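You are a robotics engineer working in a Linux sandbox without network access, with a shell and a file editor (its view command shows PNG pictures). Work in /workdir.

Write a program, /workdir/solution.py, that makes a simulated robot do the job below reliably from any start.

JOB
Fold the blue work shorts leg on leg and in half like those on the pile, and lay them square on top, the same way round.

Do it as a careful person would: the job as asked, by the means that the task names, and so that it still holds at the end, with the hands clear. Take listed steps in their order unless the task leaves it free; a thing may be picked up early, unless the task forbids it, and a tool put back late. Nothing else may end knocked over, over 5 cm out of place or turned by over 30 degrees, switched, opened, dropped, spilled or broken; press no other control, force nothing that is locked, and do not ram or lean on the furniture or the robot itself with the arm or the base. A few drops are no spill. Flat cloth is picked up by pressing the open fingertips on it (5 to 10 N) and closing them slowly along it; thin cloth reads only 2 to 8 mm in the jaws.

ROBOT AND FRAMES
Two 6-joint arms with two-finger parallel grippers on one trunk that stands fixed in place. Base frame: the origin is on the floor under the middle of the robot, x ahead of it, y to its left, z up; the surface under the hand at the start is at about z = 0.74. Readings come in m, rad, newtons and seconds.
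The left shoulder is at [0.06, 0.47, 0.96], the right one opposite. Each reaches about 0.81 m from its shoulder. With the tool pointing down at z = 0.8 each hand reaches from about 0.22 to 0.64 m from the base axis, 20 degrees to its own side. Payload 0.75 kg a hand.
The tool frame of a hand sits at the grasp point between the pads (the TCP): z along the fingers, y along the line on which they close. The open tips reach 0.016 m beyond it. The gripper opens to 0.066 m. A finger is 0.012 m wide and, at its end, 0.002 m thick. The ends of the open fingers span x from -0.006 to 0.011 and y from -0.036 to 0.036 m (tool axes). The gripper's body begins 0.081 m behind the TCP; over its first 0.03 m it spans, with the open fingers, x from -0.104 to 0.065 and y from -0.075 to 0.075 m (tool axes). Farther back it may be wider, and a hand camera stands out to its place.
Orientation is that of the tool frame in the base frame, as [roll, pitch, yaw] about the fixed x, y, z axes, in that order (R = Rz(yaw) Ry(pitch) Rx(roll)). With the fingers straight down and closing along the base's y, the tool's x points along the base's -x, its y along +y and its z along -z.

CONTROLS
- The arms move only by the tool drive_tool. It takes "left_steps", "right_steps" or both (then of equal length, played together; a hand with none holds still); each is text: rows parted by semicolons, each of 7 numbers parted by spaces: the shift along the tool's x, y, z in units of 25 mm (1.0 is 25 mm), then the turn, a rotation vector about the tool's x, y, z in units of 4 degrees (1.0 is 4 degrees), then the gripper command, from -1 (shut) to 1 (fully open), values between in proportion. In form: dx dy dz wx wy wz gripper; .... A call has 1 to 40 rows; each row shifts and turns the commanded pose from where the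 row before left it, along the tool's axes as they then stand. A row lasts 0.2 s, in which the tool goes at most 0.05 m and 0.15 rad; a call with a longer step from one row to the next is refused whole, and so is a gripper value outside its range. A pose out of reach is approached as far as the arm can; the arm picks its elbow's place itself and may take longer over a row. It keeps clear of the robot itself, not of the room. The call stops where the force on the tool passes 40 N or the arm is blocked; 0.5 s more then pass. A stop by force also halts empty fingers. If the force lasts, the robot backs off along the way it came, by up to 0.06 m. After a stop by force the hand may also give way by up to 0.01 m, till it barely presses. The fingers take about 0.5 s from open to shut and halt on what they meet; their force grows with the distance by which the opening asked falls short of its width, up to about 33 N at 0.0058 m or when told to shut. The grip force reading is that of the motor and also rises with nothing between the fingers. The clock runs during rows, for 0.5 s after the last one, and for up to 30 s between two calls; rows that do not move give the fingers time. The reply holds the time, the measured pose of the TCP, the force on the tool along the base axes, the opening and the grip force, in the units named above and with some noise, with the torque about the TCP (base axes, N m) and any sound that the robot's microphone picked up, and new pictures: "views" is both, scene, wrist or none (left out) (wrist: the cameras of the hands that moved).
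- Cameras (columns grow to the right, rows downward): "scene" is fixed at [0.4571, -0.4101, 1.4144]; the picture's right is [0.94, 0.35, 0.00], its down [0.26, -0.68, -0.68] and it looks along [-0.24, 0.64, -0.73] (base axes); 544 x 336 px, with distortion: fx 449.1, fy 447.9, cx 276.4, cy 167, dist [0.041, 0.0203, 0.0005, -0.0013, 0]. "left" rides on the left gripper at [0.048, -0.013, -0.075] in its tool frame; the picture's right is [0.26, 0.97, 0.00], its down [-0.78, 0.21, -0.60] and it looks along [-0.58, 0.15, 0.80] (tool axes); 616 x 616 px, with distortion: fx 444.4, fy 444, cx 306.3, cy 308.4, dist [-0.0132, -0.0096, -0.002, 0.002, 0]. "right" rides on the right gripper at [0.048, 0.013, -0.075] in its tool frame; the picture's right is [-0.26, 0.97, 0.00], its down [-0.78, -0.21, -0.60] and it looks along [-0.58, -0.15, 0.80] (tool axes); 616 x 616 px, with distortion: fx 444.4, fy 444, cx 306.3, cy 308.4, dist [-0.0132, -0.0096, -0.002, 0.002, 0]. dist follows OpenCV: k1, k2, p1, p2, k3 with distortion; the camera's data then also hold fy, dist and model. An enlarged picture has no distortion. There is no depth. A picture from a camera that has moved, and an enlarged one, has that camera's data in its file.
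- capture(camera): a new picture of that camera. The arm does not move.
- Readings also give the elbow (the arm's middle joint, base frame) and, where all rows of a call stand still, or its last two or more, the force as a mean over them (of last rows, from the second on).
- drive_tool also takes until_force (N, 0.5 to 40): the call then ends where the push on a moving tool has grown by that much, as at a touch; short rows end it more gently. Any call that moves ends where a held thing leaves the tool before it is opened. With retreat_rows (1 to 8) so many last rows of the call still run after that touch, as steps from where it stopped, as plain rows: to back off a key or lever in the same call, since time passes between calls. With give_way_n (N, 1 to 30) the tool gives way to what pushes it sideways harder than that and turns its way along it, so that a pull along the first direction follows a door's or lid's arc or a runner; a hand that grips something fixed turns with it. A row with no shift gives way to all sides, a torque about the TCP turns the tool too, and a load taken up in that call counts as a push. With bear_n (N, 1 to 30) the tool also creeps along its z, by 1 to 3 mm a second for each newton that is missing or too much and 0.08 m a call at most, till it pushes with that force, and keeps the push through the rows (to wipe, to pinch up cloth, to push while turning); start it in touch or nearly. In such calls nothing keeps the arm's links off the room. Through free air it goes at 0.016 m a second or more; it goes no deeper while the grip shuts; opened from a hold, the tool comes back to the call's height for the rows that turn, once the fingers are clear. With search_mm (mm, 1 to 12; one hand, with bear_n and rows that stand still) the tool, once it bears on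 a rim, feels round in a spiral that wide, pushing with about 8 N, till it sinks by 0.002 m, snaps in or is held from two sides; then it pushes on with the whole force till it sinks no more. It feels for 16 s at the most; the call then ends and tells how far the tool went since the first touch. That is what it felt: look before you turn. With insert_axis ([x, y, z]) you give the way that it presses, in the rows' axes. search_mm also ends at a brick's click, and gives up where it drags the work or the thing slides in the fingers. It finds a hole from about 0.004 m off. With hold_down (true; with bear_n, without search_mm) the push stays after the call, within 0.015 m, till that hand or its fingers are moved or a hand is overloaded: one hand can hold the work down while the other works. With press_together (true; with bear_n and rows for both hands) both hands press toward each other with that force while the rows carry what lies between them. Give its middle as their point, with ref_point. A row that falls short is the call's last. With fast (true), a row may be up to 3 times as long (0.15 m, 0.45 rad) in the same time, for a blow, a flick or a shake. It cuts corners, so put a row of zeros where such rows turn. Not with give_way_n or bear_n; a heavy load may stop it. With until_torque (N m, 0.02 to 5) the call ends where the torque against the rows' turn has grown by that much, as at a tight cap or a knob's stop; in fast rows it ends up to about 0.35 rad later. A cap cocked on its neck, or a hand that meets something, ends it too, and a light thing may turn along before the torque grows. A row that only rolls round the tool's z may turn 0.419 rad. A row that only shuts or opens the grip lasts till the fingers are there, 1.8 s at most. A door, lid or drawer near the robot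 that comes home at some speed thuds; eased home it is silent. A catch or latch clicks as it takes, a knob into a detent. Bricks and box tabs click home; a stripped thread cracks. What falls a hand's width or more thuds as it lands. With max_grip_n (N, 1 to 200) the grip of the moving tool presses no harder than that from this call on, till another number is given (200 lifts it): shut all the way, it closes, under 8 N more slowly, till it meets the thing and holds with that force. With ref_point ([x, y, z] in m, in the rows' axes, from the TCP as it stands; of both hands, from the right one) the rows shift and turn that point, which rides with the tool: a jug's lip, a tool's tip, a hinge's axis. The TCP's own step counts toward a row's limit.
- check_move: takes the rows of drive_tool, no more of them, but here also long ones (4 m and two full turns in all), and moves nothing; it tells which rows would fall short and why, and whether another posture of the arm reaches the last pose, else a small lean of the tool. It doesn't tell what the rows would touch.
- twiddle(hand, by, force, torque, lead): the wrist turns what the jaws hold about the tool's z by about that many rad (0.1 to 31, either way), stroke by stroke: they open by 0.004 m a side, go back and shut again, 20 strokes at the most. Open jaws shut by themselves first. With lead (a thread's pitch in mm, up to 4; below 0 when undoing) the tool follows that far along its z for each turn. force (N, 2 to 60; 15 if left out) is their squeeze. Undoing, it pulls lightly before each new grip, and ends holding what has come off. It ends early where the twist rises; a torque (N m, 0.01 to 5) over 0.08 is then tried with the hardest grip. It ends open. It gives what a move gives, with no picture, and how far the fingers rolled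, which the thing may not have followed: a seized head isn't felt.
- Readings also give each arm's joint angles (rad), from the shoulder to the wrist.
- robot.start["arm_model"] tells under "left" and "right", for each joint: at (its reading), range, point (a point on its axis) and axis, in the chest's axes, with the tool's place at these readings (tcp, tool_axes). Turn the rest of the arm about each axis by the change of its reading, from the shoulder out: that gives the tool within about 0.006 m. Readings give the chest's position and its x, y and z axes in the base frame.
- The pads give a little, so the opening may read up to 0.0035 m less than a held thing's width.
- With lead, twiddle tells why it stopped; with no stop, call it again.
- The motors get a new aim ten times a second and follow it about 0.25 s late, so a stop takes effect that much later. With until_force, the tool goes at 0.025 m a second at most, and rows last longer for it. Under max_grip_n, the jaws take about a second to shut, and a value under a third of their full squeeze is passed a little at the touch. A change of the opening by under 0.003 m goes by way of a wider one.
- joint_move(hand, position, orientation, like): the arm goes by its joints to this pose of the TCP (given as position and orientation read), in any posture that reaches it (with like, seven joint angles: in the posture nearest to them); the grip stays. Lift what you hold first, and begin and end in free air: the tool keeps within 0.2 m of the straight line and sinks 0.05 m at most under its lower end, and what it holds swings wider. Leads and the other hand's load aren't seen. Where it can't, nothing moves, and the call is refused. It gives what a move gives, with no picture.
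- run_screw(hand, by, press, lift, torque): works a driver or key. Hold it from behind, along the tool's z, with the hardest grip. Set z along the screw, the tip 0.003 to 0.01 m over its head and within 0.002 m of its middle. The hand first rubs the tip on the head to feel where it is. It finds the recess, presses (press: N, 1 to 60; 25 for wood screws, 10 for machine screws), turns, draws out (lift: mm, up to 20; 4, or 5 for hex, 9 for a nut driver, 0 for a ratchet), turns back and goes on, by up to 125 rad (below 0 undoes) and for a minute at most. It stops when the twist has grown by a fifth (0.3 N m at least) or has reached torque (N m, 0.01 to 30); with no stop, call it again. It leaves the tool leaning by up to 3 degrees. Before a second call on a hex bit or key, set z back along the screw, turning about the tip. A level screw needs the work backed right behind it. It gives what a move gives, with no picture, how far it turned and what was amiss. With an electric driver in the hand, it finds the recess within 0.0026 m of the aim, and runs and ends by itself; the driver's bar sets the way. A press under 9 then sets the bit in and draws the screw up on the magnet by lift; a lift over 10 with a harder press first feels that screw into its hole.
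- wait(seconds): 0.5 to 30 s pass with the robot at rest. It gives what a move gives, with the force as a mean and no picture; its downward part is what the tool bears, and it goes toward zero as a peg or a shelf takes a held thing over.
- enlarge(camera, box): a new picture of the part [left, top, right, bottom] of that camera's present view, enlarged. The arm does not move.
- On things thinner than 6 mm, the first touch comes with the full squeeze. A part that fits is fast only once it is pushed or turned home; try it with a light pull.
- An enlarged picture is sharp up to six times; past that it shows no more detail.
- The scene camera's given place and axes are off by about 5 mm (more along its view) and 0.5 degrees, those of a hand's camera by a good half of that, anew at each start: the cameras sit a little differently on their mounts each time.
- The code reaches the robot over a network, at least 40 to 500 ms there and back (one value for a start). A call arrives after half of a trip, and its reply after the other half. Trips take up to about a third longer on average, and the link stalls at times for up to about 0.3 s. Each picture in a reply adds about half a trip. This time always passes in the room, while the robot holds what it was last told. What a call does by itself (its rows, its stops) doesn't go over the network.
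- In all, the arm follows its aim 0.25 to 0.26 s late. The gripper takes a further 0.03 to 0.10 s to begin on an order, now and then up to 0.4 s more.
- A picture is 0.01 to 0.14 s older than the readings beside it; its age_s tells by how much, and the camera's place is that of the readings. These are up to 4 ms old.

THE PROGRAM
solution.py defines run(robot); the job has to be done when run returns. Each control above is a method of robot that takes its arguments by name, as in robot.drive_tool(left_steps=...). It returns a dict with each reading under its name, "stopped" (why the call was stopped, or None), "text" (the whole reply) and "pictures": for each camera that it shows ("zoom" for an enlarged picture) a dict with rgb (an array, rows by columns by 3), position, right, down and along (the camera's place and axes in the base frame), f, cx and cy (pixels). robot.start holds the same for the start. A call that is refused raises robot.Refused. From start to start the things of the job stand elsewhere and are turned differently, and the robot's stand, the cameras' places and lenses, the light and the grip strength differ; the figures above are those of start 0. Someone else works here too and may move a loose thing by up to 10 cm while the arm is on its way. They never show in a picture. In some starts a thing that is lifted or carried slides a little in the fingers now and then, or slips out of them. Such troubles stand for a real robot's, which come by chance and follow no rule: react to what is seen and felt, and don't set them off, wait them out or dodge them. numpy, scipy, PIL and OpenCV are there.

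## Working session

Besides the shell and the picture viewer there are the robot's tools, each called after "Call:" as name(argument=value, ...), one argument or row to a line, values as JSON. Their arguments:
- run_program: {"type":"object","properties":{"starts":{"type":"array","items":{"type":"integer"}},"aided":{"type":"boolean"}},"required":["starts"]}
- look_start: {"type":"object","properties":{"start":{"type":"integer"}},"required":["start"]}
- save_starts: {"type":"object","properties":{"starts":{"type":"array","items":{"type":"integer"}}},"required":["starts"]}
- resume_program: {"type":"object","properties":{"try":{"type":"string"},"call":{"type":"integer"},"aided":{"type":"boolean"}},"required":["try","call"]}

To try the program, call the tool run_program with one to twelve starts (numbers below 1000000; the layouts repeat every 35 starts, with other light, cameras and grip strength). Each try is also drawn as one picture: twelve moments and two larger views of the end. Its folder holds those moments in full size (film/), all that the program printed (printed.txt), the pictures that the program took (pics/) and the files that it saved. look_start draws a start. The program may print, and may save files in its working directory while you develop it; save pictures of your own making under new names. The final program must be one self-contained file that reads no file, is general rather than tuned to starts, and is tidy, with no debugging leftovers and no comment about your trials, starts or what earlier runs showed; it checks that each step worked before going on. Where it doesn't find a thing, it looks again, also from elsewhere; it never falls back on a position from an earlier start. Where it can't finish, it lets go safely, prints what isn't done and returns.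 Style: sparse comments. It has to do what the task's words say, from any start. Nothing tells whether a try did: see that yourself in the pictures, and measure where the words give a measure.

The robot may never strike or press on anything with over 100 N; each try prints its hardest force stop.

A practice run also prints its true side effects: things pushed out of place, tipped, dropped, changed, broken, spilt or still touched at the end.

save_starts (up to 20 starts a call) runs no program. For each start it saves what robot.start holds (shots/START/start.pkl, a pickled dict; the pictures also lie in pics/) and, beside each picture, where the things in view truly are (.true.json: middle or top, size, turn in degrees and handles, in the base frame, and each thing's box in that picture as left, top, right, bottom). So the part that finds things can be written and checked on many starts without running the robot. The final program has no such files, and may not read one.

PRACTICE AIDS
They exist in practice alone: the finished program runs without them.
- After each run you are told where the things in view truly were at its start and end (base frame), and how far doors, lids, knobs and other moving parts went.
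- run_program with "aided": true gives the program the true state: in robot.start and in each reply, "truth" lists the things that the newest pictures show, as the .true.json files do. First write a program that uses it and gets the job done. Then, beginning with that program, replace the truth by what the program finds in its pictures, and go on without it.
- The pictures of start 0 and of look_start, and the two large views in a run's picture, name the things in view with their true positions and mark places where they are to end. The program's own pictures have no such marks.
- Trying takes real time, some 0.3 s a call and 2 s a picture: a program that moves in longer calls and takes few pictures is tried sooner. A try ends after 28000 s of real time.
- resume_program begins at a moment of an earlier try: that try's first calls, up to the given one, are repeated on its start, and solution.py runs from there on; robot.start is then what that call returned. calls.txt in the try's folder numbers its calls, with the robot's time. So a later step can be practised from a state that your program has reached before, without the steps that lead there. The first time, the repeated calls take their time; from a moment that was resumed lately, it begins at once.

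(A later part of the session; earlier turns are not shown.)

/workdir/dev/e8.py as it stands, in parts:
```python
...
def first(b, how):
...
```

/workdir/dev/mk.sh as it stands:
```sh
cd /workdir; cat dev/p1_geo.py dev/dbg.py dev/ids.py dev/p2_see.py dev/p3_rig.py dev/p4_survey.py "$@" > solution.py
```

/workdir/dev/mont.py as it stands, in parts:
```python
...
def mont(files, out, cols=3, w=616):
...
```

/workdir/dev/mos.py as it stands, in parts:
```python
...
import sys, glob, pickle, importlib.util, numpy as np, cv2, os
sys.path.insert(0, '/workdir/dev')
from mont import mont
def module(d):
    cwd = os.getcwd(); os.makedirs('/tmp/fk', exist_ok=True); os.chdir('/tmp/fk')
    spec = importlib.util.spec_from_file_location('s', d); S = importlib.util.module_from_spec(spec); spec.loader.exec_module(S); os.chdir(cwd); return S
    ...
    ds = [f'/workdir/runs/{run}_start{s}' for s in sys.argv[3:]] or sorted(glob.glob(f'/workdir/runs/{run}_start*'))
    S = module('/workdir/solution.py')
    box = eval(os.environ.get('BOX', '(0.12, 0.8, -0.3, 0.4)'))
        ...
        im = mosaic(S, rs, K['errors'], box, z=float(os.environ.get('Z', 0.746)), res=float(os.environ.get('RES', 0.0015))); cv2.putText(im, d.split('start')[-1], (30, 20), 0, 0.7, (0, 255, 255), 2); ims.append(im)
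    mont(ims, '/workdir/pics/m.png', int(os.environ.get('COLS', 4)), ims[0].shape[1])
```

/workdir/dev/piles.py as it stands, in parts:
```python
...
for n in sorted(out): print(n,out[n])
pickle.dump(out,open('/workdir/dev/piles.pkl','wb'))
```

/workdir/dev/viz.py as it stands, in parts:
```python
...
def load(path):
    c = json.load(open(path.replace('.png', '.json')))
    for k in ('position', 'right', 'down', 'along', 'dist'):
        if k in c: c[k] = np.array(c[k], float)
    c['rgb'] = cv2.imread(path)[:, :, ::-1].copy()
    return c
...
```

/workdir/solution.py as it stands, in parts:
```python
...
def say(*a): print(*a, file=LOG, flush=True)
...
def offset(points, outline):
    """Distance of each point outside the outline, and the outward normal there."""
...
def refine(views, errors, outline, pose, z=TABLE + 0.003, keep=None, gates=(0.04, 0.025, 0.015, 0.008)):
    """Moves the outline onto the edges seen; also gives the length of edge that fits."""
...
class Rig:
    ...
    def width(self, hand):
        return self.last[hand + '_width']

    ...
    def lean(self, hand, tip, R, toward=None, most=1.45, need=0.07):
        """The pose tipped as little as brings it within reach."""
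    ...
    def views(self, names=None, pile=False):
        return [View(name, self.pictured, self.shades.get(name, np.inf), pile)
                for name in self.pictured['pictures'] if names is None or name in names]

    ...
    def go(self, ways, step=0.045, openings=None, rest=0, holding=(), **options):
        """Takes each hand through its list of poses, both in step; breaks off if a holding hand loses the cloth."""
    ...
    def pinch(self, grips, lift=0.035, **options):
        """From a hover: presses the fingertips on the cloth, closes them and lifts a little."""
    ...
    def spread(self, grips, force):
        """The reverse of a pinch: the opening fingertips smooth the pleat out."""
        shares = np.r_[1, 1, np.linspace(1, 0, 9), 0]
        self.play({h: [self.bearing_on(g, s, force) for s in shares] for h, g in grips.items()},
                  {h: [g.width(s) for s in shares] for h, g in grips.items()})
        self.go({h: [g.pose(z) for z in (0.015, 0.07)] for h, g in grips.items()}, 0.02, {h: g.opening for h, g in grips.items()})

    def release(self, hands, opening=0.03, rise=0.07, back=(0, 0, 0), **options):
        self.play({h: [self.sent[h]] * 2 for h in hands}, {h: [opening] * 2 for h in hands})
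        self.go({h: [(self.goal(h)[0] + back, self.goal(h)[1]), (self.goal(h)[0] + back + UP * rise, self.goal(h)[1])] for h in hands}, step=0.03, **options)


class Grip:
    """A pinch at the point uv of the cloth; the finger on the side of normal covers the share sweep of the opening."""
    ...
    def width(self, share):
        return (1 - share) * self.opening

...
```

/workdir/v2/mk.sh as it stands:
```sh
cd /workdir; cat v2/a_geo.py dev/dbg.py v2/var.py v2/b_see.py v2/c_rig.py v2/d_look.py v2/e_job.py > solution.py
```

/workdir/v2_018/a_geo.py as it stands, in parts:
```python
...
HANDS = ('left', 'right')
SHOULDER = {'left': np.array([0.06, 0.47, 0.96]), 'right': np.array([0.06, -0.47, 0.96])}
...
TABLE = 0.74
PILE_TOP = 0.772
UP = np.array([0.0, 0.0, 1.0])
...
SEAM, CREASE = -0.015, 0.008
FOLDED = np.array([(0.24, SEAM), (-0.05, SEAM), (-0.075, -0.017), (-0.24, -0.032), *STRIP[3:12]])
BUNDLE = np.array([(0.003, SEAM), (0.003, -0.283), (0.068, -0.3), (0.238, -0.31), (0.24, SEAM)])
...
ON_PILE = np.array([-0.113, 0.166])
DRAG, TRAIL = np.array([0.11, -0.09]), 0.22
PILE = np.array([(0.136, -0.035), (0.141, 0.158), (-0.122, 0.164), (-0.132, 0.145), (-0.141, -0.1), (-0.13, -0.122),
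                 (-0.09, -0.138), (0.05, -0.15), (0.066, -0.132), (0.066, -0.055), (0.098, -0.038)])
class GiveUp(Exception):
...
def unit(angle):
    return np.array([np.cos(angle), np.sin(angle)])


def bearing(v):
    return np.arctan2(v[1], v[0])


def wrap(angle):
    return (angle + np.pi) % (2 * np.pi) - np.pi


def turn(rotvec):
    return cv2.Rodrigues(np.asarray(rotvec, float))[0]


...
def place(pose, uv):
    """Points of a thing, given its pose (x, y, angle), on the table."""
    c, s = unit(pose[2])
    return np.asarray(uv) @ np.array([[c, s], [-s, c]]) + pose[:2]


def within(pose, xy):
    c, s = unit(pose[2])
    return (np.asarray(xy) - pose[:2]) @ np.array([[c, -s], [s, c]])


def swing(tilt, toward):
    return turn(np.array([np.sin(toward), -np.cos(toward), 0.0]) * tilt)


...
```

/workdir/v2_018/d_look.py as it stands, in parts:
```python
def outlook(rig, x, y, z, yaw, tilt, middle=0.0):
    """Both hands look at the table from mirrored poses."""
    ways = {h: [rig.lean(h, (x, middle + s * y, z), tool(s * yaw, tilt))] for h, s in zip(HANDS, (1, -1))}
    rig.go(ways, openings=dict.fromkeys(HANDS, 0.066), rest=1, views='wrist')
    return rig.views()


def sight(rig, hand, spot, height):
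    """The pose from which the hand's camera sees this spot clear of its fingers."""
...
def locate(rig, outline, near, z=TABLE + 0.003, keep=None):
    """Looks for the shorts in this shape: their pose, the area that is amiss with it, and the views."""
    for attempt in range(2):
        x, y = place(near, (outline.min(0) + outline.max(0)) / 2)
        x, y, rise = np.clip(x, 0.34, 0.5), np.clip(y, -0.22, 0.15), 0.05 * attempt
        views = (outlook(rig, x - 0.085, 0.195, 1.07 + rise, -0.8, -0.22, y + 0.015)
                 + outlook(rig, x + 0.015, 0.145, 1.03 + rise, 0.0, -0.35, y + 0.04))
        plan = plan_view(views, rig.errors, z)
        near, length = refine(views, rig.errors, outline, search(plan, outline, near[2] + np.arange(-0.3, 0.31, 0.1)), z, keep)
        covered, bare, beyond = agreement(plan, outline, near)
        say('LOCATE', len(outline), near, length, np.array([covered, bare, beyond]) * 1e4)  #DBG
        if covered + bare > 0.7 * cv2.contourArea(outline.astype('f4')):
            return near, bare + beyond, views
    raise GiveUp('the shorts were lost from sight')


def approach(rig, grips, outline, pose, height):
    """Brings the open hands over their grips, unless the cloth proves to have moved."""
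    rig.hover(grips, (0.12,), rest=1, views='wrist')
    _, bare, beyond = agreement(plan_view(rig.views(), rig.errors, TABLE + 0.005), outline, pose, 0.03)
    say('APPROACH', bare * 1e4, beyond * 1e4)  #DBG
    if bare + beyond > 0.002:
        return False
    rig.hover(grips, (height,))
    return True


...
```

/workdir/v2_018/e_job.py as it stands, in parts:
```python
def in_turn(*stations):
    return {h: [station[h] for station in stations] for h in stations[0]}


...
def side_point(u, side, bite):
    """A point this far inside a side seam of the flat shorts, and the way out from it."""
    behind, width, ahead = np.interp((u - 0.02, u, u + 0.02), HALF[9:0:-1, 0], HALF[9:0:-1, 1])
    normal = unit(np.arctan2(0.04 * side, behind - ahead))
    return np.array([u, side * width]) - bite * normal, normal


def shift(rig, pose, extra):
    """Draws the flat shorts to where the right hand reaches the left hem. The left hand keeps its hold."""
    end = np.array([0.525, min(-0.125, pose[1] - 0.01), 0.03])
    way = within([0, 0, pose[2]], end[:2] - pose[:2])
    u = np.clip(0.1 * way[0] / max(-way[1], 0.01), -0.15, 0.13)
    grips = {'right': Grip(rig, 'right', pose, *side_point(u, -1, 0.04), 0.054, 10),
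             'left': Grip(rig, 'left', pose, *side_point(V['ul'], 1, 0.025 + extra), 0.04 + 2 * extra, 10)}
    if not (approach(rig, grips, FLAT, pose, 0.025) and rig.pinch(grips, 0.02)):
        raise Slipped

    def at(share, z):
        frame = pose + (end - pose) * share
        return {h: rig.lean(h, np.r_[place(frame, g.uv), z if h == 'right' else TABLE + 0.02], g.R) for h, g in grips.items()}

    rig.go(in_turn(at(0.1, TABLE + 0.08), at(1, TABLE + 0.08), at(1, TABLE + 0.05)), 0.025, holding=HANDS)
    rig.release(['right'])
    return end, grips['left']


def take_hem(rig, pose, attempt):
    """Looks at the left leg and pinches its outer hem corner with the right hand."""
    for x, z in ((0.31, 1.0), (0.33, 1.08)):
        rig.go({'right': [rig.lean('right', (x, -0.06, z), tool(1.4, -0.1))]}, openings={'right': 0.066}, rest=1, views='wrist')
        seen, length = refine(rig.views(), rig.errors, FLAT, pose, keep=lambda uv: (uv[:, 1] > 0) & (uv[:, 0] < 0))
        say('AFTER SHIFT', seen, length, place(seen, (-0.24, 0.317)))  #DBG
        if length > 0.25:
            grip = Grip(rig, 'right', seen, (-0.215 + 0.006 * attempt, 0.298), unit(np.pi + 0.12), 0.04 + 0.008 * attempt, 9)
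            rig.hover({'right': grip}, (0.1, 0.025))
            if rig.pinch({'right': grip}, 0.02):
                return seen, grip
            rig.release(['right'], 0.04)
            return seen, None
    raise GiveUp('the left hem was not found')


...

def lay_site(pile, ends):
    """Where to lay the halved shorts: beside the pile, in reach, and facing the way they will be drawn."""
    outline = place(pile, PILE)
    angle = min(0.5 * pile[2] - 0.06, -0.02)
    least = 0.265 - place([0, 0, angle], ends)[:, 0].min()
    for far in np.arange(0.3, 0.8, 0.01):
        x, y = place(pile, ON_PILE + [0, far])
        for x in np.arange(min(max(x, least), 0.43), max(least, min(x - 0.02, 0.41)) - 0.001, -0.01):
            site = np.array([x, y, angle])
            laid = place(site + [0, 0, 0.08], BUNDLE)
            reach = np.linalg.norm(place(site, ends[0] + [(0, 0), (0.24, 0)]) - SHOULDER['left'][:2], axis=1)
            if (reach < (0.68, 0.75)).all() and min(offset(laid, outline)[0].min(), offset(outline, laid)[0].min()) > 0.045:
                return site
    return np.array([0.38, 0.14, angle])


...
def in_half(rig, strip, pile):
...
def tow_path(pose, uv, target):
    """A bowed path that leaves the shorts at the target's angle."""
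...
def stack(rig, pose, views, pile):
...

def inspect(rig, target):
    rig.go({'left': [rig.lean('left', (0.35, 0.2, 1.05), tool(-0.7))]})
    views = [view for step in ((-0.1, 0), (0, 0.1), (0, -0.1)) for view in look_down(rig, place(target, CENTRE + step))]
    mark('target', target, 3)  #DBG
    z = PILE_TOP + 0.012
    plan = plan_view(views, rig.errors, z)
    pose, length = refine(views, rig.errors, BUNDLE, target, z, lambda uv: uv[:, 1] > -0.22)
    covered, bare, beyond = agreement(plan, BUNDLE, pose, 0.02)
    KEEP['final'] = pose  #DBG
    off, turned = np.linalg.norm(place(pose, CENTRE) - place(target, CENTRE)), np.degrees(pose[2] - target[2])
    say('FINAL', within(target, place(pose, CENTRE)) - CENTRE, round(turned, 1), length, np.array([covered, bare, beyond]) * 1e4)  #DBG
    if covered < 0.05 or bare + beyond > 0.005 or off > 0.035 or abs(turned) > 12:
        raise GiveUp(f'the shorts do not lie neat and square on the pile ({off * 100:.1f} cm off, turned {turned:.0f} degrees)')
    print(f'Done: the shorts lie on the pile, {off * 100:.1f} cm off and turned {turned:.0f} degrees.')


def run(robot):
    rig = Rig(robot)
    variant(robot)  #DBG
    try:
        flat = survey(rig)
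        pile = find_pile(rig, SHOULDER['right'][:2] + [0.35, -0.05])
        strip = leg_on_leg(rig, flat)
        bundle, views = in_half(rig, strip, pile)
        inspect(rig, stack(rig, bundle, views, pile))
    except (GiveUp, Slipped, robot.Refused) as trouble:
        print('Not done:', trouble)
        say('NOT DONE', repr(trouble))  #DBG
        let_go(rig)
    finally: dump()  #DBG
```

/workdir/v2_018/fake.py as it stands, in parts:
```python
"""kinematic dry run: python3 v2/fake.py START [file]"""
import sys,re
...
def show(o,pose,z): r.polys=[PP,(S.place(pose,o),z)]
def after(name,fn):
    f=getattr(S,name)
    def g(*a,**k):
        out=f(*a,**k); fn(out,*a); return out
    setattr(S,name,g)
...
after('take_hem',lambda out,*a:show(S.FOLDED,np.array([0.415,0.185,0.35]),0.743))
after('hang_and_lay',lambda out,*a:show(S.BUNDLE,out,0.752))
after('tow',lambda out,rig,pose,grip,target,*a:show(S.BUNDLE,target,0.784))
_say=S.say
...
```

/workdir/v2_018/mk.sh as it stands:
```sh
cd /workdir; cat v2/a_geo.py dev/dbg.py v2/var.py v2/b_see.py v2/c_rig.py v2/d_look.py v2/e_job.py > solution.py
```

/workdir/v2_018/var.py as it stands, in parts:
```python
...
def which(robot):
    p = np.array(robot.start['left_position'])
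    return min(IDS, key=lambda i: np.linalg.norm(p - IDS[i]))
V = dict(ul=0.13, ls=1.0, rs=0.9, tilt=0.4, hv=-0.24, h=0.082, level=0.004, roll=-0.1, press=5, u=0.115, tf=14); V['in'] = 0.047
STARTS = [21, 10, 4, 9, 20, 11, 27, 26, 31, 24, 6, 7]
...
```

```bash
cd /workdir; python3 - <<'E'
import re
s=open('v2/e_job.py').read()
a=s.index('def lay_site'); b=s.index('def inspect')
new='''def tow_path(pose, uv, target, wall):
    """The path for the held point uv that trails the shorts most gently into the target: its cost, points and their angles."""
    a, b = place(pose, uv), place(target, uv)
    t = np.linspace(0, 1, 25)[:, None]
    bows = np.array(list(product(np.linspace(-1, 1, 21), repeat=2))) @ np.hstack([t * (1 - t) ** 2, t * t * (1 - t)]).T
    paths = a + (b - a) * t + 1.2 * bows[..., None] * (b - a)[::-1] * [1, -1]
    angles, cost = [np.full(len(paths), pose[2])], 0
    for step, point in zip(np.diff(paths, axis=1).swapaxes(0, 1), paths.swapaxes(0, 1)[1:]):
        steer, length = bearing(step.T) - angles[-1] - bearing(uv - DRAG), np.linalg.norm(step, axis=1)
        angles.append(angles[-1] + length * np.sin(steer) / TRAIL)
        far = point[:, 0] + ((BUNDLE - uv) @ (unit(angles[-1]) * [[1], [-1]])).max(0)
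        cost += length * (4 + (wrap(steer) / 0.25) ** 2 + 3000 * (np.maximum(far - wall, 0) + np.maximum(min(b[0], 0.26) - point[:, 0], 0)))
    cost += ((angles[-1] - target[2]) / 0.06) ** 2
    best = cost.argmin()
    return cost[best], paths[best], np.array(angles)[:, best]


def lay_site(pile, ends, wall):
    """Where to lay the halved shorts: clear of the pile, in reach of both hands, and best for drawing them onto it."""
    outline, target, sites = place(pile, PILE), np.r_[place(pile, ON_PILE), pile[2]], []
    for angle, x in product(np.arange(0.0, 0.75, 0.1), np.arange(0.28, 0.55, 0.03)):
        for y in np.arange(-0.2, 0.25, 0.02):
            site = np.array([x, y, angle])
            laid = place(site, BUNDLE)
            reach = [np.linalg.norm(place(site, end + [(0.02, 0), (0.26, 0)]) - SHOULDER[h][:2], axis=1) for h, end in zip(HANDS, ends)]
            if (np.max(reach, 0) < (0.71, 0.75)).all() and min(offset(laid, outline)[0].min(), offset(outline, laid)[0].min()) > 0.03:
                if laid[:, 0].max() < wall - 0.02:
                    sites.append((tow_path(site, ends[1], target, wall)[0], *site))
                break
    return np.array(min(sites)[1:])


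def hang_and_lay(rig, grips, pose, site, ends):
    """Lifts the shorts by the crease till both halves hang together, and lays them down legs first."""
    def at(frame, u, z):
        return {h: rig.lean(h, np.r_[place(frame, end + [u, 0]), TABLE + z], turn(UP * (frame[2] - pose[2])) @ g.R)
                for (h, g), end in zip(grips.items(), ends)}

    rig.go(in_turn(at(pose, grips['left'].uv[0] - CREASE, 0.27), at(site, 0.26, 0.27), at(site, 0.26, 0.25)), 0.025, rest=2)
    rig.go(in_turn(at(site, 0.2, 0.185), at(site, 0.125, 0.12), at(site, 0.04, 0.05), at(site, 0.02, 0.024)), 0.02)


def pinch_middle(rig, strip):
    across = dict(zip(HANDS, (SEAM - 0.025, V['hv'])))
    for attempt in range(3):
        grips = {h: Grip(rig, h, strip, (CREASE, v), (1, 0), 0.066, 15, 0.5, tilt=0.3) for h, v in across.items()}
        if approach(rig, grips, FOLDED, strip, 0.035):
            if rig.pinch(grips, 0.065) and min(map(rig.width, HANDS)) > 0.004 - 0.002 * attempt:
                return strip, grips
            rig.spread(grips, 6)
        strip = locate(rig, FOLDED, strip)[0]
    raise GiveUp('the shorts could not be picked up by the middle')


def tow(rig, pose, uv, R, target, wall):
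    """Draws the shorts onto the pile by the right end of their crease while the left hand's camera follows them."""
    held = uv

    def at(point, z, angle):
        return rig.lean('right', np.r_[point, z], swing(np.interp(point[0], (0.24, 0.34), (0.35, 0)), np.pi) @ turn(UP * angle) @ R)

    def watch(ways):
        rig.go({'left': [sight(rig, 'left', place(pose, (0.12, -0.1)), 0.42)], **ways}, 0.025, {'left': 0.066}, rest=1, holding=['right'], views='wrist')
        seen, length = refine(rig.views(['left']), rig.errors, BUNDLE, pose, TABLE + 0.02, lambda q: q[:, 1] > -0.15)
        tip = rig.at('right')[0][:2]
        say('SEEN', seen, length, 'uv', within(seen, tip), rig.width('right'))  #DBG
        KEEP.setdefault('seen', []).append((pose, seen, length, tip, len(KEEP['pics']) - 1))  #DBG
        angle, uv = (seen[2], np.clip(within(seen, tip), held - 0.025, held + 0.025)) if length > 0.25 else (pose[2], held)
        return np.r_[tip - place([0, 0, angle], uv), angle], uv

    pose, uv = watch({})
    for left in (0.3, 0.18, 0.09, 0):
        if left and np.linalg.norm(place(pose, uv) - place(target, uv)) < left + 0.06:
            continue
        _, path, angles = tow_path(pose, uv, target, wall)
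        count = (np.linalg.norm(path - path[-1], axis=1) >= left).sum()
        KEEP.setdefault('tows', []).append((pose, uv, path[:count], len(KEEP['pics'])))  #DBG
        way = [at(path[i], TABLE + V['h'], angles[i]) for i in range(count - 1, 0, -3)][::-1]
        pose = np.r_[path[count - 1] - place([0, 0, angles[count - 1]], uv), angles[count - 1]]
        say('TOW', path[0], path[count - 1], 'expect', pose, 'target', target)  #DBG
        pose, uv = watch({'right': way})
    rig.go({'right': [at(path[-1], PILE_TOP + 0.02, target[2])]}, 0.02)
    rig.release(['right'])


def halve_and_stack(rig, strip, pile, wall):
    strip, grips = pinch_middle(rig, strip)
    ends = np.array([(CREASE, g.uv[1] + taut) for g, taut in zip(grips.values(), (V['taut'], -V['taut']))])
    site = lay_site(pile, ends, wall)
    say('LAY AT', site, 'pile', pile)  #DBG
    target = np.r_[place(pile, ON_PILE), pile[2]]
    KEEP['target'] = target; KEEP['on'] = ON_PILE  #DBG
    hang_and_lay(rig, grips, strip, site, ends)
    rig.release(['left'])
    tow(rig, site, ends[1] + [0.02, 0], turn(-UP * strip[2]) @ grips['right'].R, target, wall)
    return target


'''
s=s[:a]+new+s[b:]
s=s.replace('''        bundle, views = in_half(rig, strip, pile)
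        inspect(rig, stack(rig, bundle, views, pile))
''','''        inspect(rig, halve_and_stack(rig, strip, pile, flat[0] + 0.38))
''')
s=s.replace("""             'left': Grip(rig, 'left', pose, *side_point(V['ul'], 1, 0.025 + extra), 0.04 + 2 * extra, 10)}
""","""             'left': Grip(rig, 'left', pose, *side_point(V['ul'], 1, 0.025 + extra), 0.04 + 2 * extra, 10)}
    if V['along']:
        point, normal = side_point(V['ul'], 1, 0.012 + extra)
        grips['left'] = Grip(rig, 'left', pose, point, normal[::-1] * [1, -1], 0.05, 11, 0.5)
""")
s=s.replace("(-0.215 + 0.006 * attempt, 0.298)","(-0.215 + 0.006 * attempt, V['hem'] - 0.007 * attempt)")
open('v2/e_job.py','w').write(s)
s=open('v2/a_geo.py').read()
s=s.replace("DRAG, TRAIL = np.array([0.11, -0.09]), 0.22","DRAG, TRAIL = np.array([0.125, -0.14]), 0.22")
open('v2/a_geo.py','w').write(s)
s=open('v2/d_look.py').read()
s=s.replace("outlook(rig, x - 0.085, 0.195","outlook(rig, x - 0.11, 0.195")
s=s.replace("if bare + beyond > 0.002:","if bare > 0.002:")
open('v2/d_look.py','w').write(s)
s=open('v2/var.py').read()
s=s[:s.index('V = dict')]+'''V = dict(ul=0.12, ls=1.02, rs=0.96, tilt=0.5, hv=-0.24, h=0.07, taut=0.0, along=0, hem=0.306)
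STARTS = [21, 10, 4, 9, 20, 11, 27, 26, 31, 24, 6, 7]
def variant(robot):
    n = which(robot); i = STARTS.index(n) if n in STARTS else n % 12
    V.update(along=i % 2, ul=(0.12, 0.13)[i % 2], h=(0.06, 0.085)[i // 2 % 2], hv=(-0.24, -0.25)[i // 4 % 2])
    say(V)
'''
open('v2/var.py','w').write(s)
E
sh v2/mk.sh; cat > dev/plan.py <<'E'
import sys; sys.path.insert(0,'/workdir/dev')
from mos import *
import time
S=module('/workdir/solution.py'); D=pickle.load(open('/workdir/dev/piles.pkl','rb')); ims=[]
for n in [21,10,4,9,20,11,27,26,31,24,298,35]:
    pile,flat=D[n]; ends=np.array([(0.008,-0.04),(0.008,-0.24)]); wall=flat[0]+0.38
    t=time.time(); site=S.lay_site(pile,ends,wall); t=time.time()-t
    target=np.r_[S.place(pile,S.ON_PILE),pile[2]]; uv=ends[1]+[0.02,0]
    c,path,ang=S.tow_path(site,uv,target,wall); st=np.diff(path,axis=0); steer=np.degrees(S.wrap(S.bearing(st.T)-ang[:-1]-S.bearing(uv-S.DRAG)))
    print(n,site,round(t,1),'cost',round(c,1),'len',np.linalg.norm(st,axis=1).sum().round(2),'err',np.degrees(ang[-1]-target[2]).round(1),steer[::4].round())
    im=np.full((400,500,3),255,'u1'); px=lambda q:np.round(np.c_[(0.3-q[:,1])/0.0024,(0.95-q[:,0])/0.0024]).astype('i4')
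    cv2.polylines(im,[px(S.place(pile,S.PILE))],True,(0,0,255),2); cv2.polylines(im,[px(path)],False,(0,0,0),2); cv2.polylines(im,[px(np.array([(wall+0.02,1),(wall+0.02,-1)]))],False,(0,0,0),1)
    for i in range(0,25,8): cv2.polylines(im,[px(S.place(np.r_[path[i]-S.place([0,0,ang[i]],uv),ang[i]],S.BUNDLE))],True,(255,0,0),1)
    cv2.putText(im,str(n),(5,20),0,0.7,(0,0,0),2); ims.append(im)
mont(ims,'/workdir/pics/m.png',4,400)
E
python3 dev/plan.py
```

```text
21 [ 0.37 -0.1   0.5 ] 0.4 cost 1.8 len 0.43 err 0.2 [-7. -8. -8. -7. -6. -3.]
10 [ 0.37 -0.1   0.6 ] 0.4 cost 2.3 len 0.43 err 0.6 [  5.   2.  -4. -10. -19. -26.]
4 [ 0.37 -0.1   0.5 ] 0.4 cost 1.7 len 0.39 err -0.3 [ -8. -11. -11.  -9.  -5.  -0.]
9 [ 0.4  -0.04  0.4 ] 0.4 cost 1.8 len 0.38 err -0.3 [-16. -17. -16. -12.  -8.  -2.]
20 [ 0.4 -0.   0.3] 0.4 cost 2.4 len 0.41 err 1.0 [ 15.   7.  -1. -11. -21. -30.]
11 [ 0.37 -0.12  0.6 ] 0.4 cost 2.4 len 0.43 err 0.9 [ -9. -11. -13. -16. -19. -22.]
27 [ 0.37 -0.12  0.6 ] 0.3 cost 3.7 len 0.55 err 1.1 [ 19.   6.  -5. -17. -28. -34.]
26 [ 0.37 -0.12  0.6 ] 0.3 cost 24.2 len 0.58 err 15.3 [ 27.   5. -12. -27. -38. -39.]
31 [ 0.4 -0.   0.3] 0.4 cost 26.4 len 0.4 err 16.4 [ 59.  32.   8. -14. -30. -37.]
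24 [0.4  0.02 0.3 ] 0.4 cost 36.3 len 0.39 err 19.7 [ 47.  23.   1. -20. -35. -41.]
298 [ 0.37 -0.12  0.6 ] 0.3 cost 27.0 len 0.5 err 16.5 [ 34.  11.  -8. -25. -37. -40.]
35 [ 0.37 -0.12  0.6 ] 0.4 cost 38.3 len 0.39 err 20.3 [ 27.   8. -10. -28. -41. -46.]
```

View /workdir/pics/m.png

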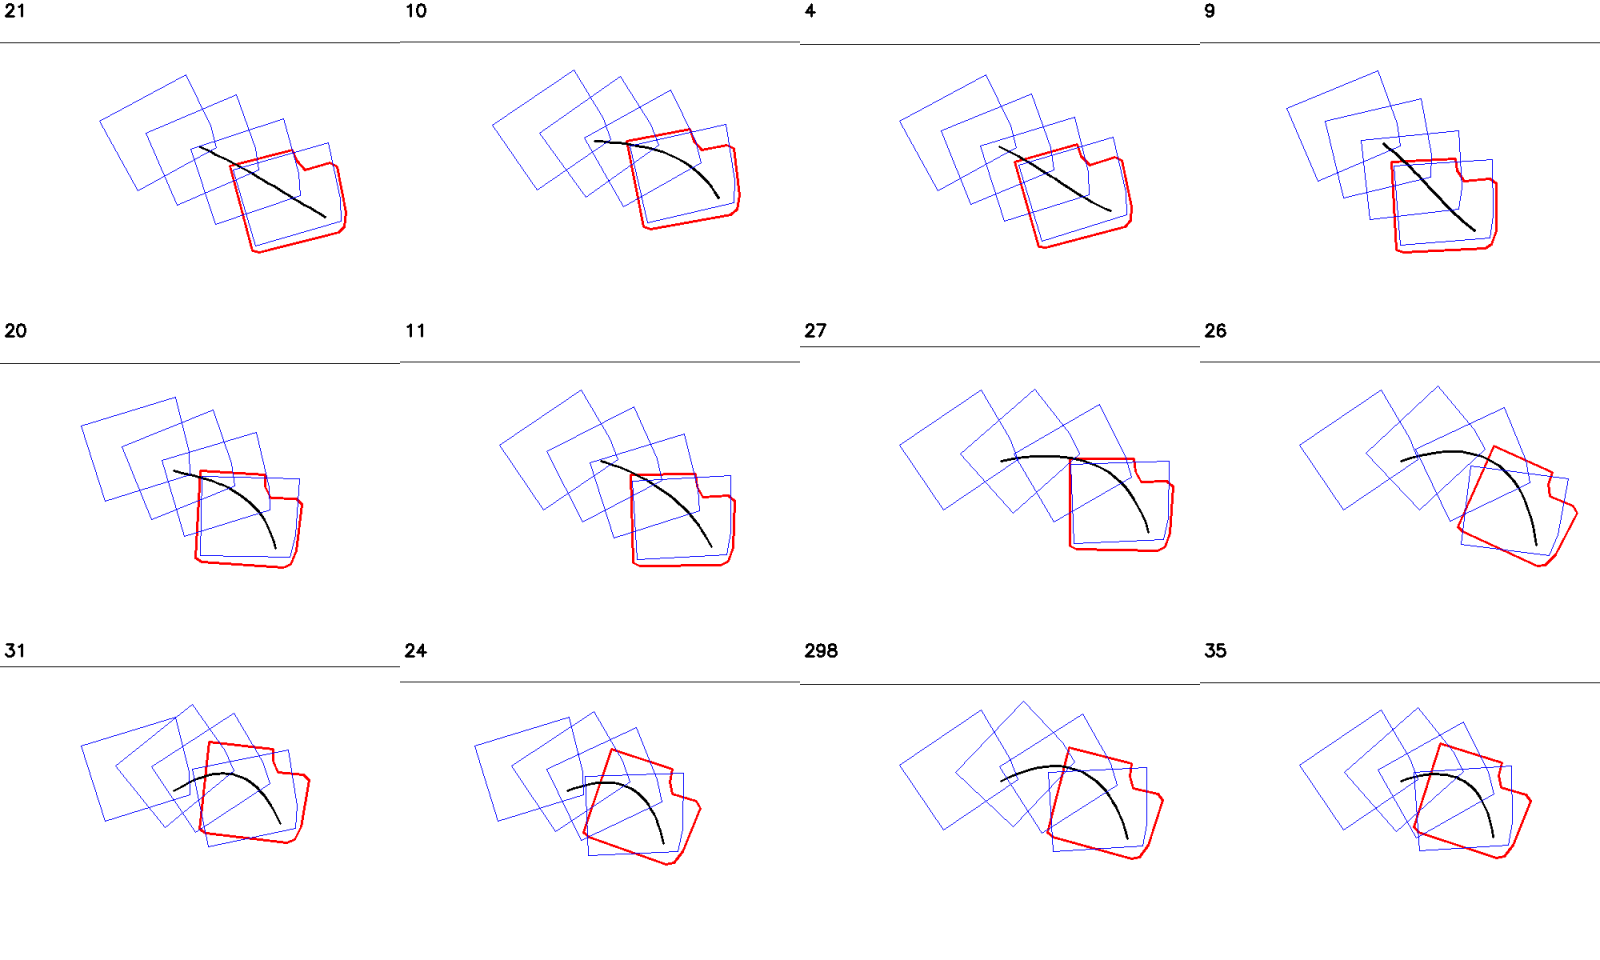

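```bash
cd /workdir; python3 - <<'E'
s=open('v2/e_job.py').read()
old=s[s.index("    bows = np.array(list(product"):s.index("    angles, cost = [np.full")]
new='''    bends = np.array(list(product(np.linspace(-2, 2, 13), np.linspace(-2.5, 2.5, 31), np.linspace(0, 1.5, 4))))
    across = bends[:, :1, None] * t * (1 - t) ** 2 + bends[:, 1:2, None] * t * t * (1 - t)
    paths = a + (b - a) * (t + bends[:, 2:, None] * t * t * (1 - t)) + across * (b - a)[::-1] * [1, -1]
'''
s=s.replace(old,new)
open('v2/e_job.py','w').write(s)
E
sh v2/mk.sh; python3 dev/plan.py
```

```text
21 [ 0.34 -0.14  0.6 ] 0.6 cost 1.8 len 0.4 err 0.3 [-19. -12.  -8.  -7.  -7.  -9.]
10 [ 0.37 -0.1   0.6 ] 0.5 cost 2.3 len 0.43 err 1.2 [  3.   1.  -4. -10. -18. -25.]
4 [ 0.37 -0.1   0.5 ] 0.7 cost 1.7 len 0.39 err -0.6 [-14. -11.  -8.  -6.  -4.  -3.]
9 [ 0.4  -0.04  0.4 ] 0.5 cost 1.8 len 0.38 err -0.6 [-22. -17. -13.  -9.  -7.  -5.]
20 [ 0.4 -0.   0.3] 0.5 cost 2.5 len 0.41 err 0.5 [ 22.   5.  -6. -14. -22. -32.]
11 [ 0.37 -0.12  0.6 ] 0.6 cost 2.4 len 0.43 err 0.9 [-10. -11. -13. -16. -19. -23.]
27 [ 0.37 -0.12  0.6 ] 0.5 cost 3.7 len 0.56 err 0.5 [ 17.   7.  -3. -15. -28. -36.]
26 [ 0.37 -0.12  0.6 ] 0.6 cost 7.2 len 0.68 err 1.1 [ 35.   3. -14. -28. -44. -59.]
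31 [ 0.4 -0.   0.3] 0.6 cost 8.5 len 0.53 err 2.0 [ 71.  28.   0. -22. -48. -73.]
24 [0.4  0.02 0.3 ] 0.5 cost 9.2 len 0.56 err 2.0 [ 60.  22.  -2. -24. -54. -78.]
298 [ 0.37 -0.12  0.6 ] 0.5 cost 7.6 len 0.62 err 1.6 [ 42.  11.  -8. -26. -48. -65.]
35 [ 0.4  -0.04  0.4 ] 0.6 cost 8.9 len 0.6 err 1.5 [ 56.  17.  -6. -26. -52. -74.]
```

```bash
cd /workdir; python3 - <<'E'
s=open('v2/fake.py').read()
s=s.replace("after('hang_and_lay',lambda out,*a:show(S.BUNDLE,out,0.752))","after('hang_and_lay',lambda out,rig,grips,pose,site,*a:show(S.BUNDLE,site,0.752))")
s=s.replace("lambda out,rig,pose,grip,target,*a","lambda out,rig,pose,uv,R,target,*a")
open('v2/fake.py','w').write(s)
E
for n in 10 24 9 26; do python3 v2/fake.py $n; grep -E "GRIP|LAY|TOW|SEEN|FINAL|NOT|LOW|!!" /tmp/fk/log.txt | cut -c1-170; done; tail -25 /tmp/fk/log.txt | cut -c1-140
```

```text
ROW OUT right -0.011591928594220091
ROW OUT right -0.004583470227601749
Done: the shorts lie on the pile, 0.1 cm off and turned -0 degrees.
GRIP right [ 0.497 -0.227  0.74 ] 0.395 skew 0 tilt 0 force 10
GRIP left [0.539 0.205 0.74 ] 0.205 skew 0 tilt 0 force 10
GRIP left [0.545 0.216 0.74 ] 0.216 skew 0 tilt 0 force 11
GRIP right [0.301 0.175 0.74 ] 0.062 skew 0 tilt 36 force 9
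GRIP left [0.436 0.15  0.74 ] 0.352 skew 0 tilt 17 force 15
GRIP right [ 0.505 -0.038  0.74 ] 0.07 skew -0.15 tilt 22 force 15
LAY AT [ 0.37 -0.1   0.6 ] pile [ 0.419 -0.563  0.209]
SEEN [ 0.367 -0.097  0.601] 0.62 uv [ 0.029 -0.244] 0.007
TOW [ 0.529 -0.282] [ 0.507 -0.397] expect [ 0.349 -0.209  0.58 ] target [ 0.274 -0.424  0.209]
SEEN [ 0.346 -0.205  0.581] 0.68 uv [ 0.029 -0.249] 0.007
TOW [ 0.507 -0.397] [ 0.469 -0.522] expect [ 0.323 -0.318  0.506] target [ 0.274 -0.424  0.209]
SEEN [ 0.32  -0.313  0.506] 0.62 uv [ 0.03  -0.255] 0.007
TOW [ 0.469 -0.522] [ 0.426 -0.597] expect [ 0.301 -0.373  0.392] target [ 0.274 -0.424  0.209]
SEEN [ 0.298 -0.366  0.393] 0.62 uv [ 0.03  -0.262] 0.007
TOW [ 0.426 -0.597] [ 0.358 -0.674] expect [ 0.272 -0.425  0.22 ] target [ 0.274 -0.424  0.209]
SEEN [ 0.269 -0.414  0.205] 0.56 uv [ 0.035 -0.273] 0.007
FINAL [0.001 0.001] -0.1 0.78 [678.   0.   0.]
ROW OUT right -0.01062526381864659
ROW OUT right -0.0034357573790000373
Done: the shorts lie on the pile, 0.1 cm off and turned -0 degrees.
GRIP right [ 0.458 -0.141  0.74 ] 0.331 skew 0 tilt 0 force 10
GRIP left [0.539 0.304 0.74 ] 0.367 skew 0 tilt 0 force 10
GRIP left [0.545 0.316 0.74 ] 0.368 skew 0 tilt 0 force 11
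GRIP right [0.301 0.174 0.74 ] 0.063 skew 0 tilt 36 force 9
GRIP left [0.436 0.15  0.74 ] 0.353 skew 0 tilt 17 force 15
GRIP right [ 0.505 -0.038  0.74 ] 0.071 skew -0.15 tilt 22 force 15
LAY AT [0.4  0.02 0.3 ] pile [ 0.441 -0.443 -0.298]
SEEN [0.396 0.022 0.3  ] 0.6 uv [ 0.031 -0.243] 0.007
TOW [ 0.498 -0.201] [ 0.528 -0.517] expect [ 0.366 -0.333  0.592] target [ 0.382 -0.251 -0.298]
SEEN [ 0.362 -0.328  0.59 ] 0.64 uv [ 0.032 -0.249] 0.007
TOW [ 0.528 -0.517] [ 0.418 -0.546] expect [ 0.35  -0.304  0.145] target [ 0.382 -0.251 -0.298]
SEEN [ 0.346 -0.299  0.145] 0.56 uv [ 0.035 -0.255] 0.007
TOW [ 0.418 -0.546] [ 0.341 -0.505] expect [ 0.37  -0.25  -0.254] target [ 0.382 -0.251 -0.298]
SEEN [ 0.367 -0.243 -0.262] 0.6 uv [ 0.042 -0.26 ] 0.007
FINAL [0.    0.001] -0.1 0.86 [676.25   0.     0.  ]
ROW OUT right -0.010880878583204856
ROW OUT right -0.0037304183228201726
Done: the shorts lie on the pile, 0.2 cm off and turned -0 degrees.
GRIP right [ 0.458 -0.141  0.74 ] 0.33 skew 0 tilt 0 force 10
GRIP left [0.539 0.304 0.74 ] 0.366 skew 0 tilt 0 force 10
GRIP left [0.545 0.316 0.74 ] 0.367 skew 0 tilt 0 force 11
GRIP right [0.301 0.174 0.74 ] 0.062 skew 0 tilt 36 force 9
GRIP left [0.436 0.15  0.74 ] 0.353 skew 0 tilt 17 force 15
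GRIP right [ 0.505 -0.038  0.74 ] 0.071 skew -0.15 tilt 22 force 15
LAY AT [0.37 0.02 0.4 ] pile [ 0.343 -0.44   0.086]
SEEN [0.367 0.021 0.398] 0.6 uv [ 0.031 -0.242] 0.007
TOW [ 0.489 -0.19 ] [ 0.457 -0.277] expect [ 0.336 -0.066  0.395] target [ 0.216 -0.284  0.086]
SEEN [ 0.333 -0.064  0.394] 0.6 uv [ 0.033 -0.245] 0.007
TOW [ 0.457 -0.277] [ 0.399 -0.396] expect [ 0.289 -0.175  0.328] target [ 0.216 -0.284  0.086]
SEEN [ 0.287 -0.171  0.327] 0.58 uv [ 0.035 -0.249] 0.007
TOW [ 0.399 -0.396] [ 0.338 -0.465] expect [ 0.254 -0.229  0.205] target [ 0.216 -0.284  0.086]
SEEN [ 0.251 -0.225  0.204] 0.56 uv [ 0.037 -0.253] 0.007
TOW [ 0.338 -0.465] [ 0.275 -0.533] expect [ 0.213 -0.285  0.097] target [ 0.216 -0.284  0.086]
SEEN [ 0.211 -0.277  0.088] 0.52 uv [ 0.042 -0.261] 0.007
FINAL [0.001 0.001] -0.1 0.76 [680.   0.   0.]
ROW OUT right -0.012107439720223656
ROW OUT right -0.005091169628340886
Done: the shorts lie on the pile, 0.2 cm off and turned -0 degrees.
GRIP right [ 0.532 -0.311  0.74 ] 0.402 skew 0 tilt 0 force 10
GRIP left [0.538 0.105 0.74 ] 0.075 skew 0 tilt 7 force 10
GRIP left [0.544 0.117 0.74 ] 0.062 skew 0.15 tilt 15 force 11
GRIP right [0.3   0.175 0.74 ] 0.062 skew 0 tilt 36 force 9
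GRIP left [0.436 0.151 0.74 ] 0.35 skew 0 tilt 17 force 15
GRIP right [ 0.508 -0.047  0.74 ] 0.071 skew -0.15 tilt 21 force 15
LAY AT [ 0.37 -0.12  0.6 ] pile [ 0.385 -0.673 -0.383]
SEEN [ 0.366 -0.117  0.602] 0.62 uv [ 0.029 -0.255] 0.007
TOW [ 0.534 -0.311] [ 0.557 -0.592] expect [ 0.378 -0.409  0.661] target [ 0.342 -0.477 -0.383]
SEEN [ 0.373 -0.402  0.661] 0.66 uv [ 0.028 -0.264] 0.007
TOW [ 0.557 -0.592] [ 0.452 -0.718] expect [ 0.354 -0.472  0.273] target [ 0.342 -0.477 -0.383]
SEEN [ 0.349 -0.463  0.275] 0.6 uv [ 0.03  -0.273] 0.007
TOW [ 0.452 -0.718] [ 0.36  -0.754] expect [ 0.337 -0.48  -0.026] target [ 0.342 -0.477 -0.383]
SEEN [ 0.333 -0.47  -0.031] 0.56 uv [ 0.036 -0.283] 0.007
TOW [ 0.36  -0.754] [ 0.273 -0.746] expect [ 0.333 -0.475 -0.349] target [ 0.342 -0.477 -0.383]
SEEN [ 0.331 -0.462 -0.365] 0.62 uv [ 0.047 -0.285] 0.007
FINAL [0.001 0.001] -0.1 0.8 [676.   0.   0.]
SEEN [ 0.366 -0.117  0.602] 0.62 uv [ 0.029 -0.255] 0.007
TOW [ 0.534 -0.311] [ 0.557 -0.592] expect [ 0.378 -0.409  0.661] target [ 0.342 -0.477 -0.383]
#39 [98.0] watch l p=[ 0.34  -0.052  1.109] e=[-0. -0.  0.] tilt=33 F=[0.5, 1.0, -0.5] w=0.066
#39 [98.0] watch r p=[ 0.557 -0.592  0.825] e=[ 0. -0. -0.] tilt=21 F=[-0.5, 0.3, -1.6] w=0.007
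SEEN [ 0.373 -0.402  0.661] 0.66 uv [ 0.028 -0.264] 0.007
TOW [ 0.557 -0.592] [ 0.452 -0.718] expect [ 0.354 -0.472  0.273] target [ 0.342 -0.477 -0.383]
#40 [101.2] watch l p=[ 0.303 -0.089  1.116] e=[-0. -0.  0.] tilt=37 F=[0.5, 1.0, -0.5] w=0.066
#40 [101.2] watch r p=[ 0.452 -0.718  0.825] e=[-0. -0. -0.] tilt=21 F=[-0.5, 0.3, -1.6] w=0.007
SEEN [ 0.349 -0.463  0.275] 0.6 uv [ 0.03  -0.273] 0.007
TOW [ 0.452 -0.718] [ 0.36  -0.754] expect [ 0.337 -0.48  -0.026] target [ 0.342 -0.477 -0.383]
#41 [103.8] watch l p=[ 0.284 -0.127  1.116] e=[ 0. -0.  0.] tilt=40 F=[0.5, 1.0, -0.5] w=0.066
#41 [103.8] watch r p=[ 0.36  -0.754  0.825] e=[-0. -0. -0.] tilt=21 F=[-0.5, 0.3, -1.6] w=0.007
SEEN [ 0.333 -0.47  -0.031] 0.56 uv [ 0.036 -0.283] 0.007
TOW [ 0.36  -0.754] [ 0.273 -0.746] expect [ 0.333 -0.475 -0.349] target [ 0.342 -0.477 -0.383]
#42 [106.6] watch l p=[ 0.261 -0.147  1.116] e=[ 0. -0.  0.] tilt=44 F=[0.5, 1.0, -0.5] w=0.066
#42 [106.6] watch r p=[ 0.273 -0.746  0.825] e=[-0. -0. -0.] tilt=18 F=[-0.5, 0.3, -1.6] w=0.007
SEEN [ 0.331 -0.462 -0.365] 0.62 uv [ 0.047 -0.285] 0.007
#43 [107.8] tow r p=[ 0.273 -0.746  0.792] e=[ 0. -0. -0.] tilt=18 F=[-0.5, 0.3, -1.6] w=0.007
#44 [109.0] release r p=[ 0.273 -0.746  0.792] e=[ 0. -0. -0.] tilt=18 F=[-0.5, 0.3, -1.6] w=0.0300003
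#45 [110.6] release r p=[ 0.273 -0.746  0.862] e=[-0. -0. -0.] tilt=18 F=[-0.5, 0.3, -1.6] w=0.0300003
#46 [113.2] inspect l p=[0.35 0.2  1.05] e=[-0.  0.  0.] tilt=0 F=[0.5, 1.0, -0.5] w=0.066
#47 [116.8] look_down r p=[ 0.293 -0.614  1.11 ] e=[-0. -0. -0.] tilt=14 F=[-0.5, 0.3, -1.6] w=0.066
#48 [118.4] look_down r p=[ 0.396 -0.552  1.112] e=[-0. -0. -0.] tilt=10 F=[-0.5, 0.3, -1.6] w=0.066
#49 [120.4] look_down r p=[ 0.328 -0.724  1.112] e=[-0. -0. -0.] tilt=10 F=[-0.5, 0.3, -1.6] w=0.066
FINAL [0.001 0.001] -0.1 0.8 [676.   0.   0.]
```

```bash
cd /workdir; python3 - <<'E'
s=open('v2/e_job.py').read()
s=s.replace("min(-0.125, pose[1] - 0.01)","min(-0.133, pose[1] - 0.01)")
s=s.replace("""        angle, uv = (seen[2], np.clip(within(seen, tip), held - 0.025, held + 0.025)) if length > 0.25 else (pose[2], held)
        return np.r_[tip - place([0, 0, angle], uv), angle], uv
""","""        angle = (seen[2] + pose[2]) / 2 if length > 0.25 else pose[2]
        return np.r_[tip - place([0, 0, angle], uv), angle]
""").replace("pose, uv = watch","pose = watch").replace("    held = uv\n\n    def at(point, z, angle)","    def at(point, z, angle)")
s=s.replace("""        if left and np.linalg.norm(place(pose, uv) - place(target, uv)) < left + 0.06:
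            continue
        _, path, angles = tow_path(pose, uv, target, wall)
        count = (np.linalg.norm(path - path[-1], axis=1) >= left).sum()
""","""        _, path, angles = tow_path(pose, uv, target, wall)
        along = np.r_[0, np.linalg.norm(np.diff(path, axis=0), axis=1).cumsum()]
        if left and along[-1] < left + 0.06:
            continue
        count = (along <= along[-1] - left).sum()
""").replace("for left in (0.3, 0.18, 0.09, 0):","for left in (0.42, 0.3, 0.2, 0.1, 0):")
open('v2/e_job.py','w').write(s)
E
sh v2/mk.sh; for n in 10 31; do python3 v2/fake.py $n; grep -E "LAY|TOW|FINAL|NOT|LOW|!!" /tmp/fk/log.txt | cut -c1-170; done
```

```text
Done: the shorts lie on the pile, 0.1 cm off and turned -0 degrees.
LAY AT [ 0.37 -0.1   0.6 ] pile [ 0.419 -0.563  0.209]
TOW [ 0.529 -0.282] [ 0.51  -0.406] expect [ 0.35  -0.225  0.608] target [ 0.274 -0.424  0.209]
TOW [ 0.51  -0.406] [ 0.482 -0.504] expect [ 0.33  -0.316  0.561] target [ 0.274 -0.424  0.209]
TOW [ 0.482 -0.504] [ 0.432 -0.592] expect [ 0.304 -0.387  0.444] target [ 0.274 -0.424  0.209]
TOW [ 0.432 -0.592] [ 0.352 -0.653] expect [ 0.271 -0.425  0.224] target [ 0.274 -0.424  0.209]
FINAL [0.001 0.001] -0.0 0.78 [678.   0.   0.]
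Done: the shorts lie on the pile, 0.2 cm off and turned -0 degrees.
LAY AT [ 0.4 -0.   0.3] pile [ 0.493 -0.474 -0.087]
TOW [ 0.498 -0.221] [ 0.554 -0.288] expect [ 0.388 -0.112  0.638] target [ 0.395 -0.298 -0.087]
TOW [ 0.554 -0.288] [ 0.601 -0.419] expect [ 0.401 -0.282  0.855] target [ 0.395 -0.298 -0.087]
TOW [ 0.601 -0.419] [ 0.581 -0.518] expect [ 0.399 -0.36   0.737] target [ 0.395 -0.298 -0.087]
TOW [ 0.581 -0.518] [ 0.502 -0.571] expect [ 0.38  -0.363  0.416] target [ 0.395 -0.298 -0.087]
TOW [ 0.502 -0.571] [ 0.402 -0.54 ] expect [ 0.387 -0.299 -0.055] target [ 0.395 -0.298 -0.087]
FINAL [0.    0.002] -0.2 0.78 [677.25   0.     0.  ]
```

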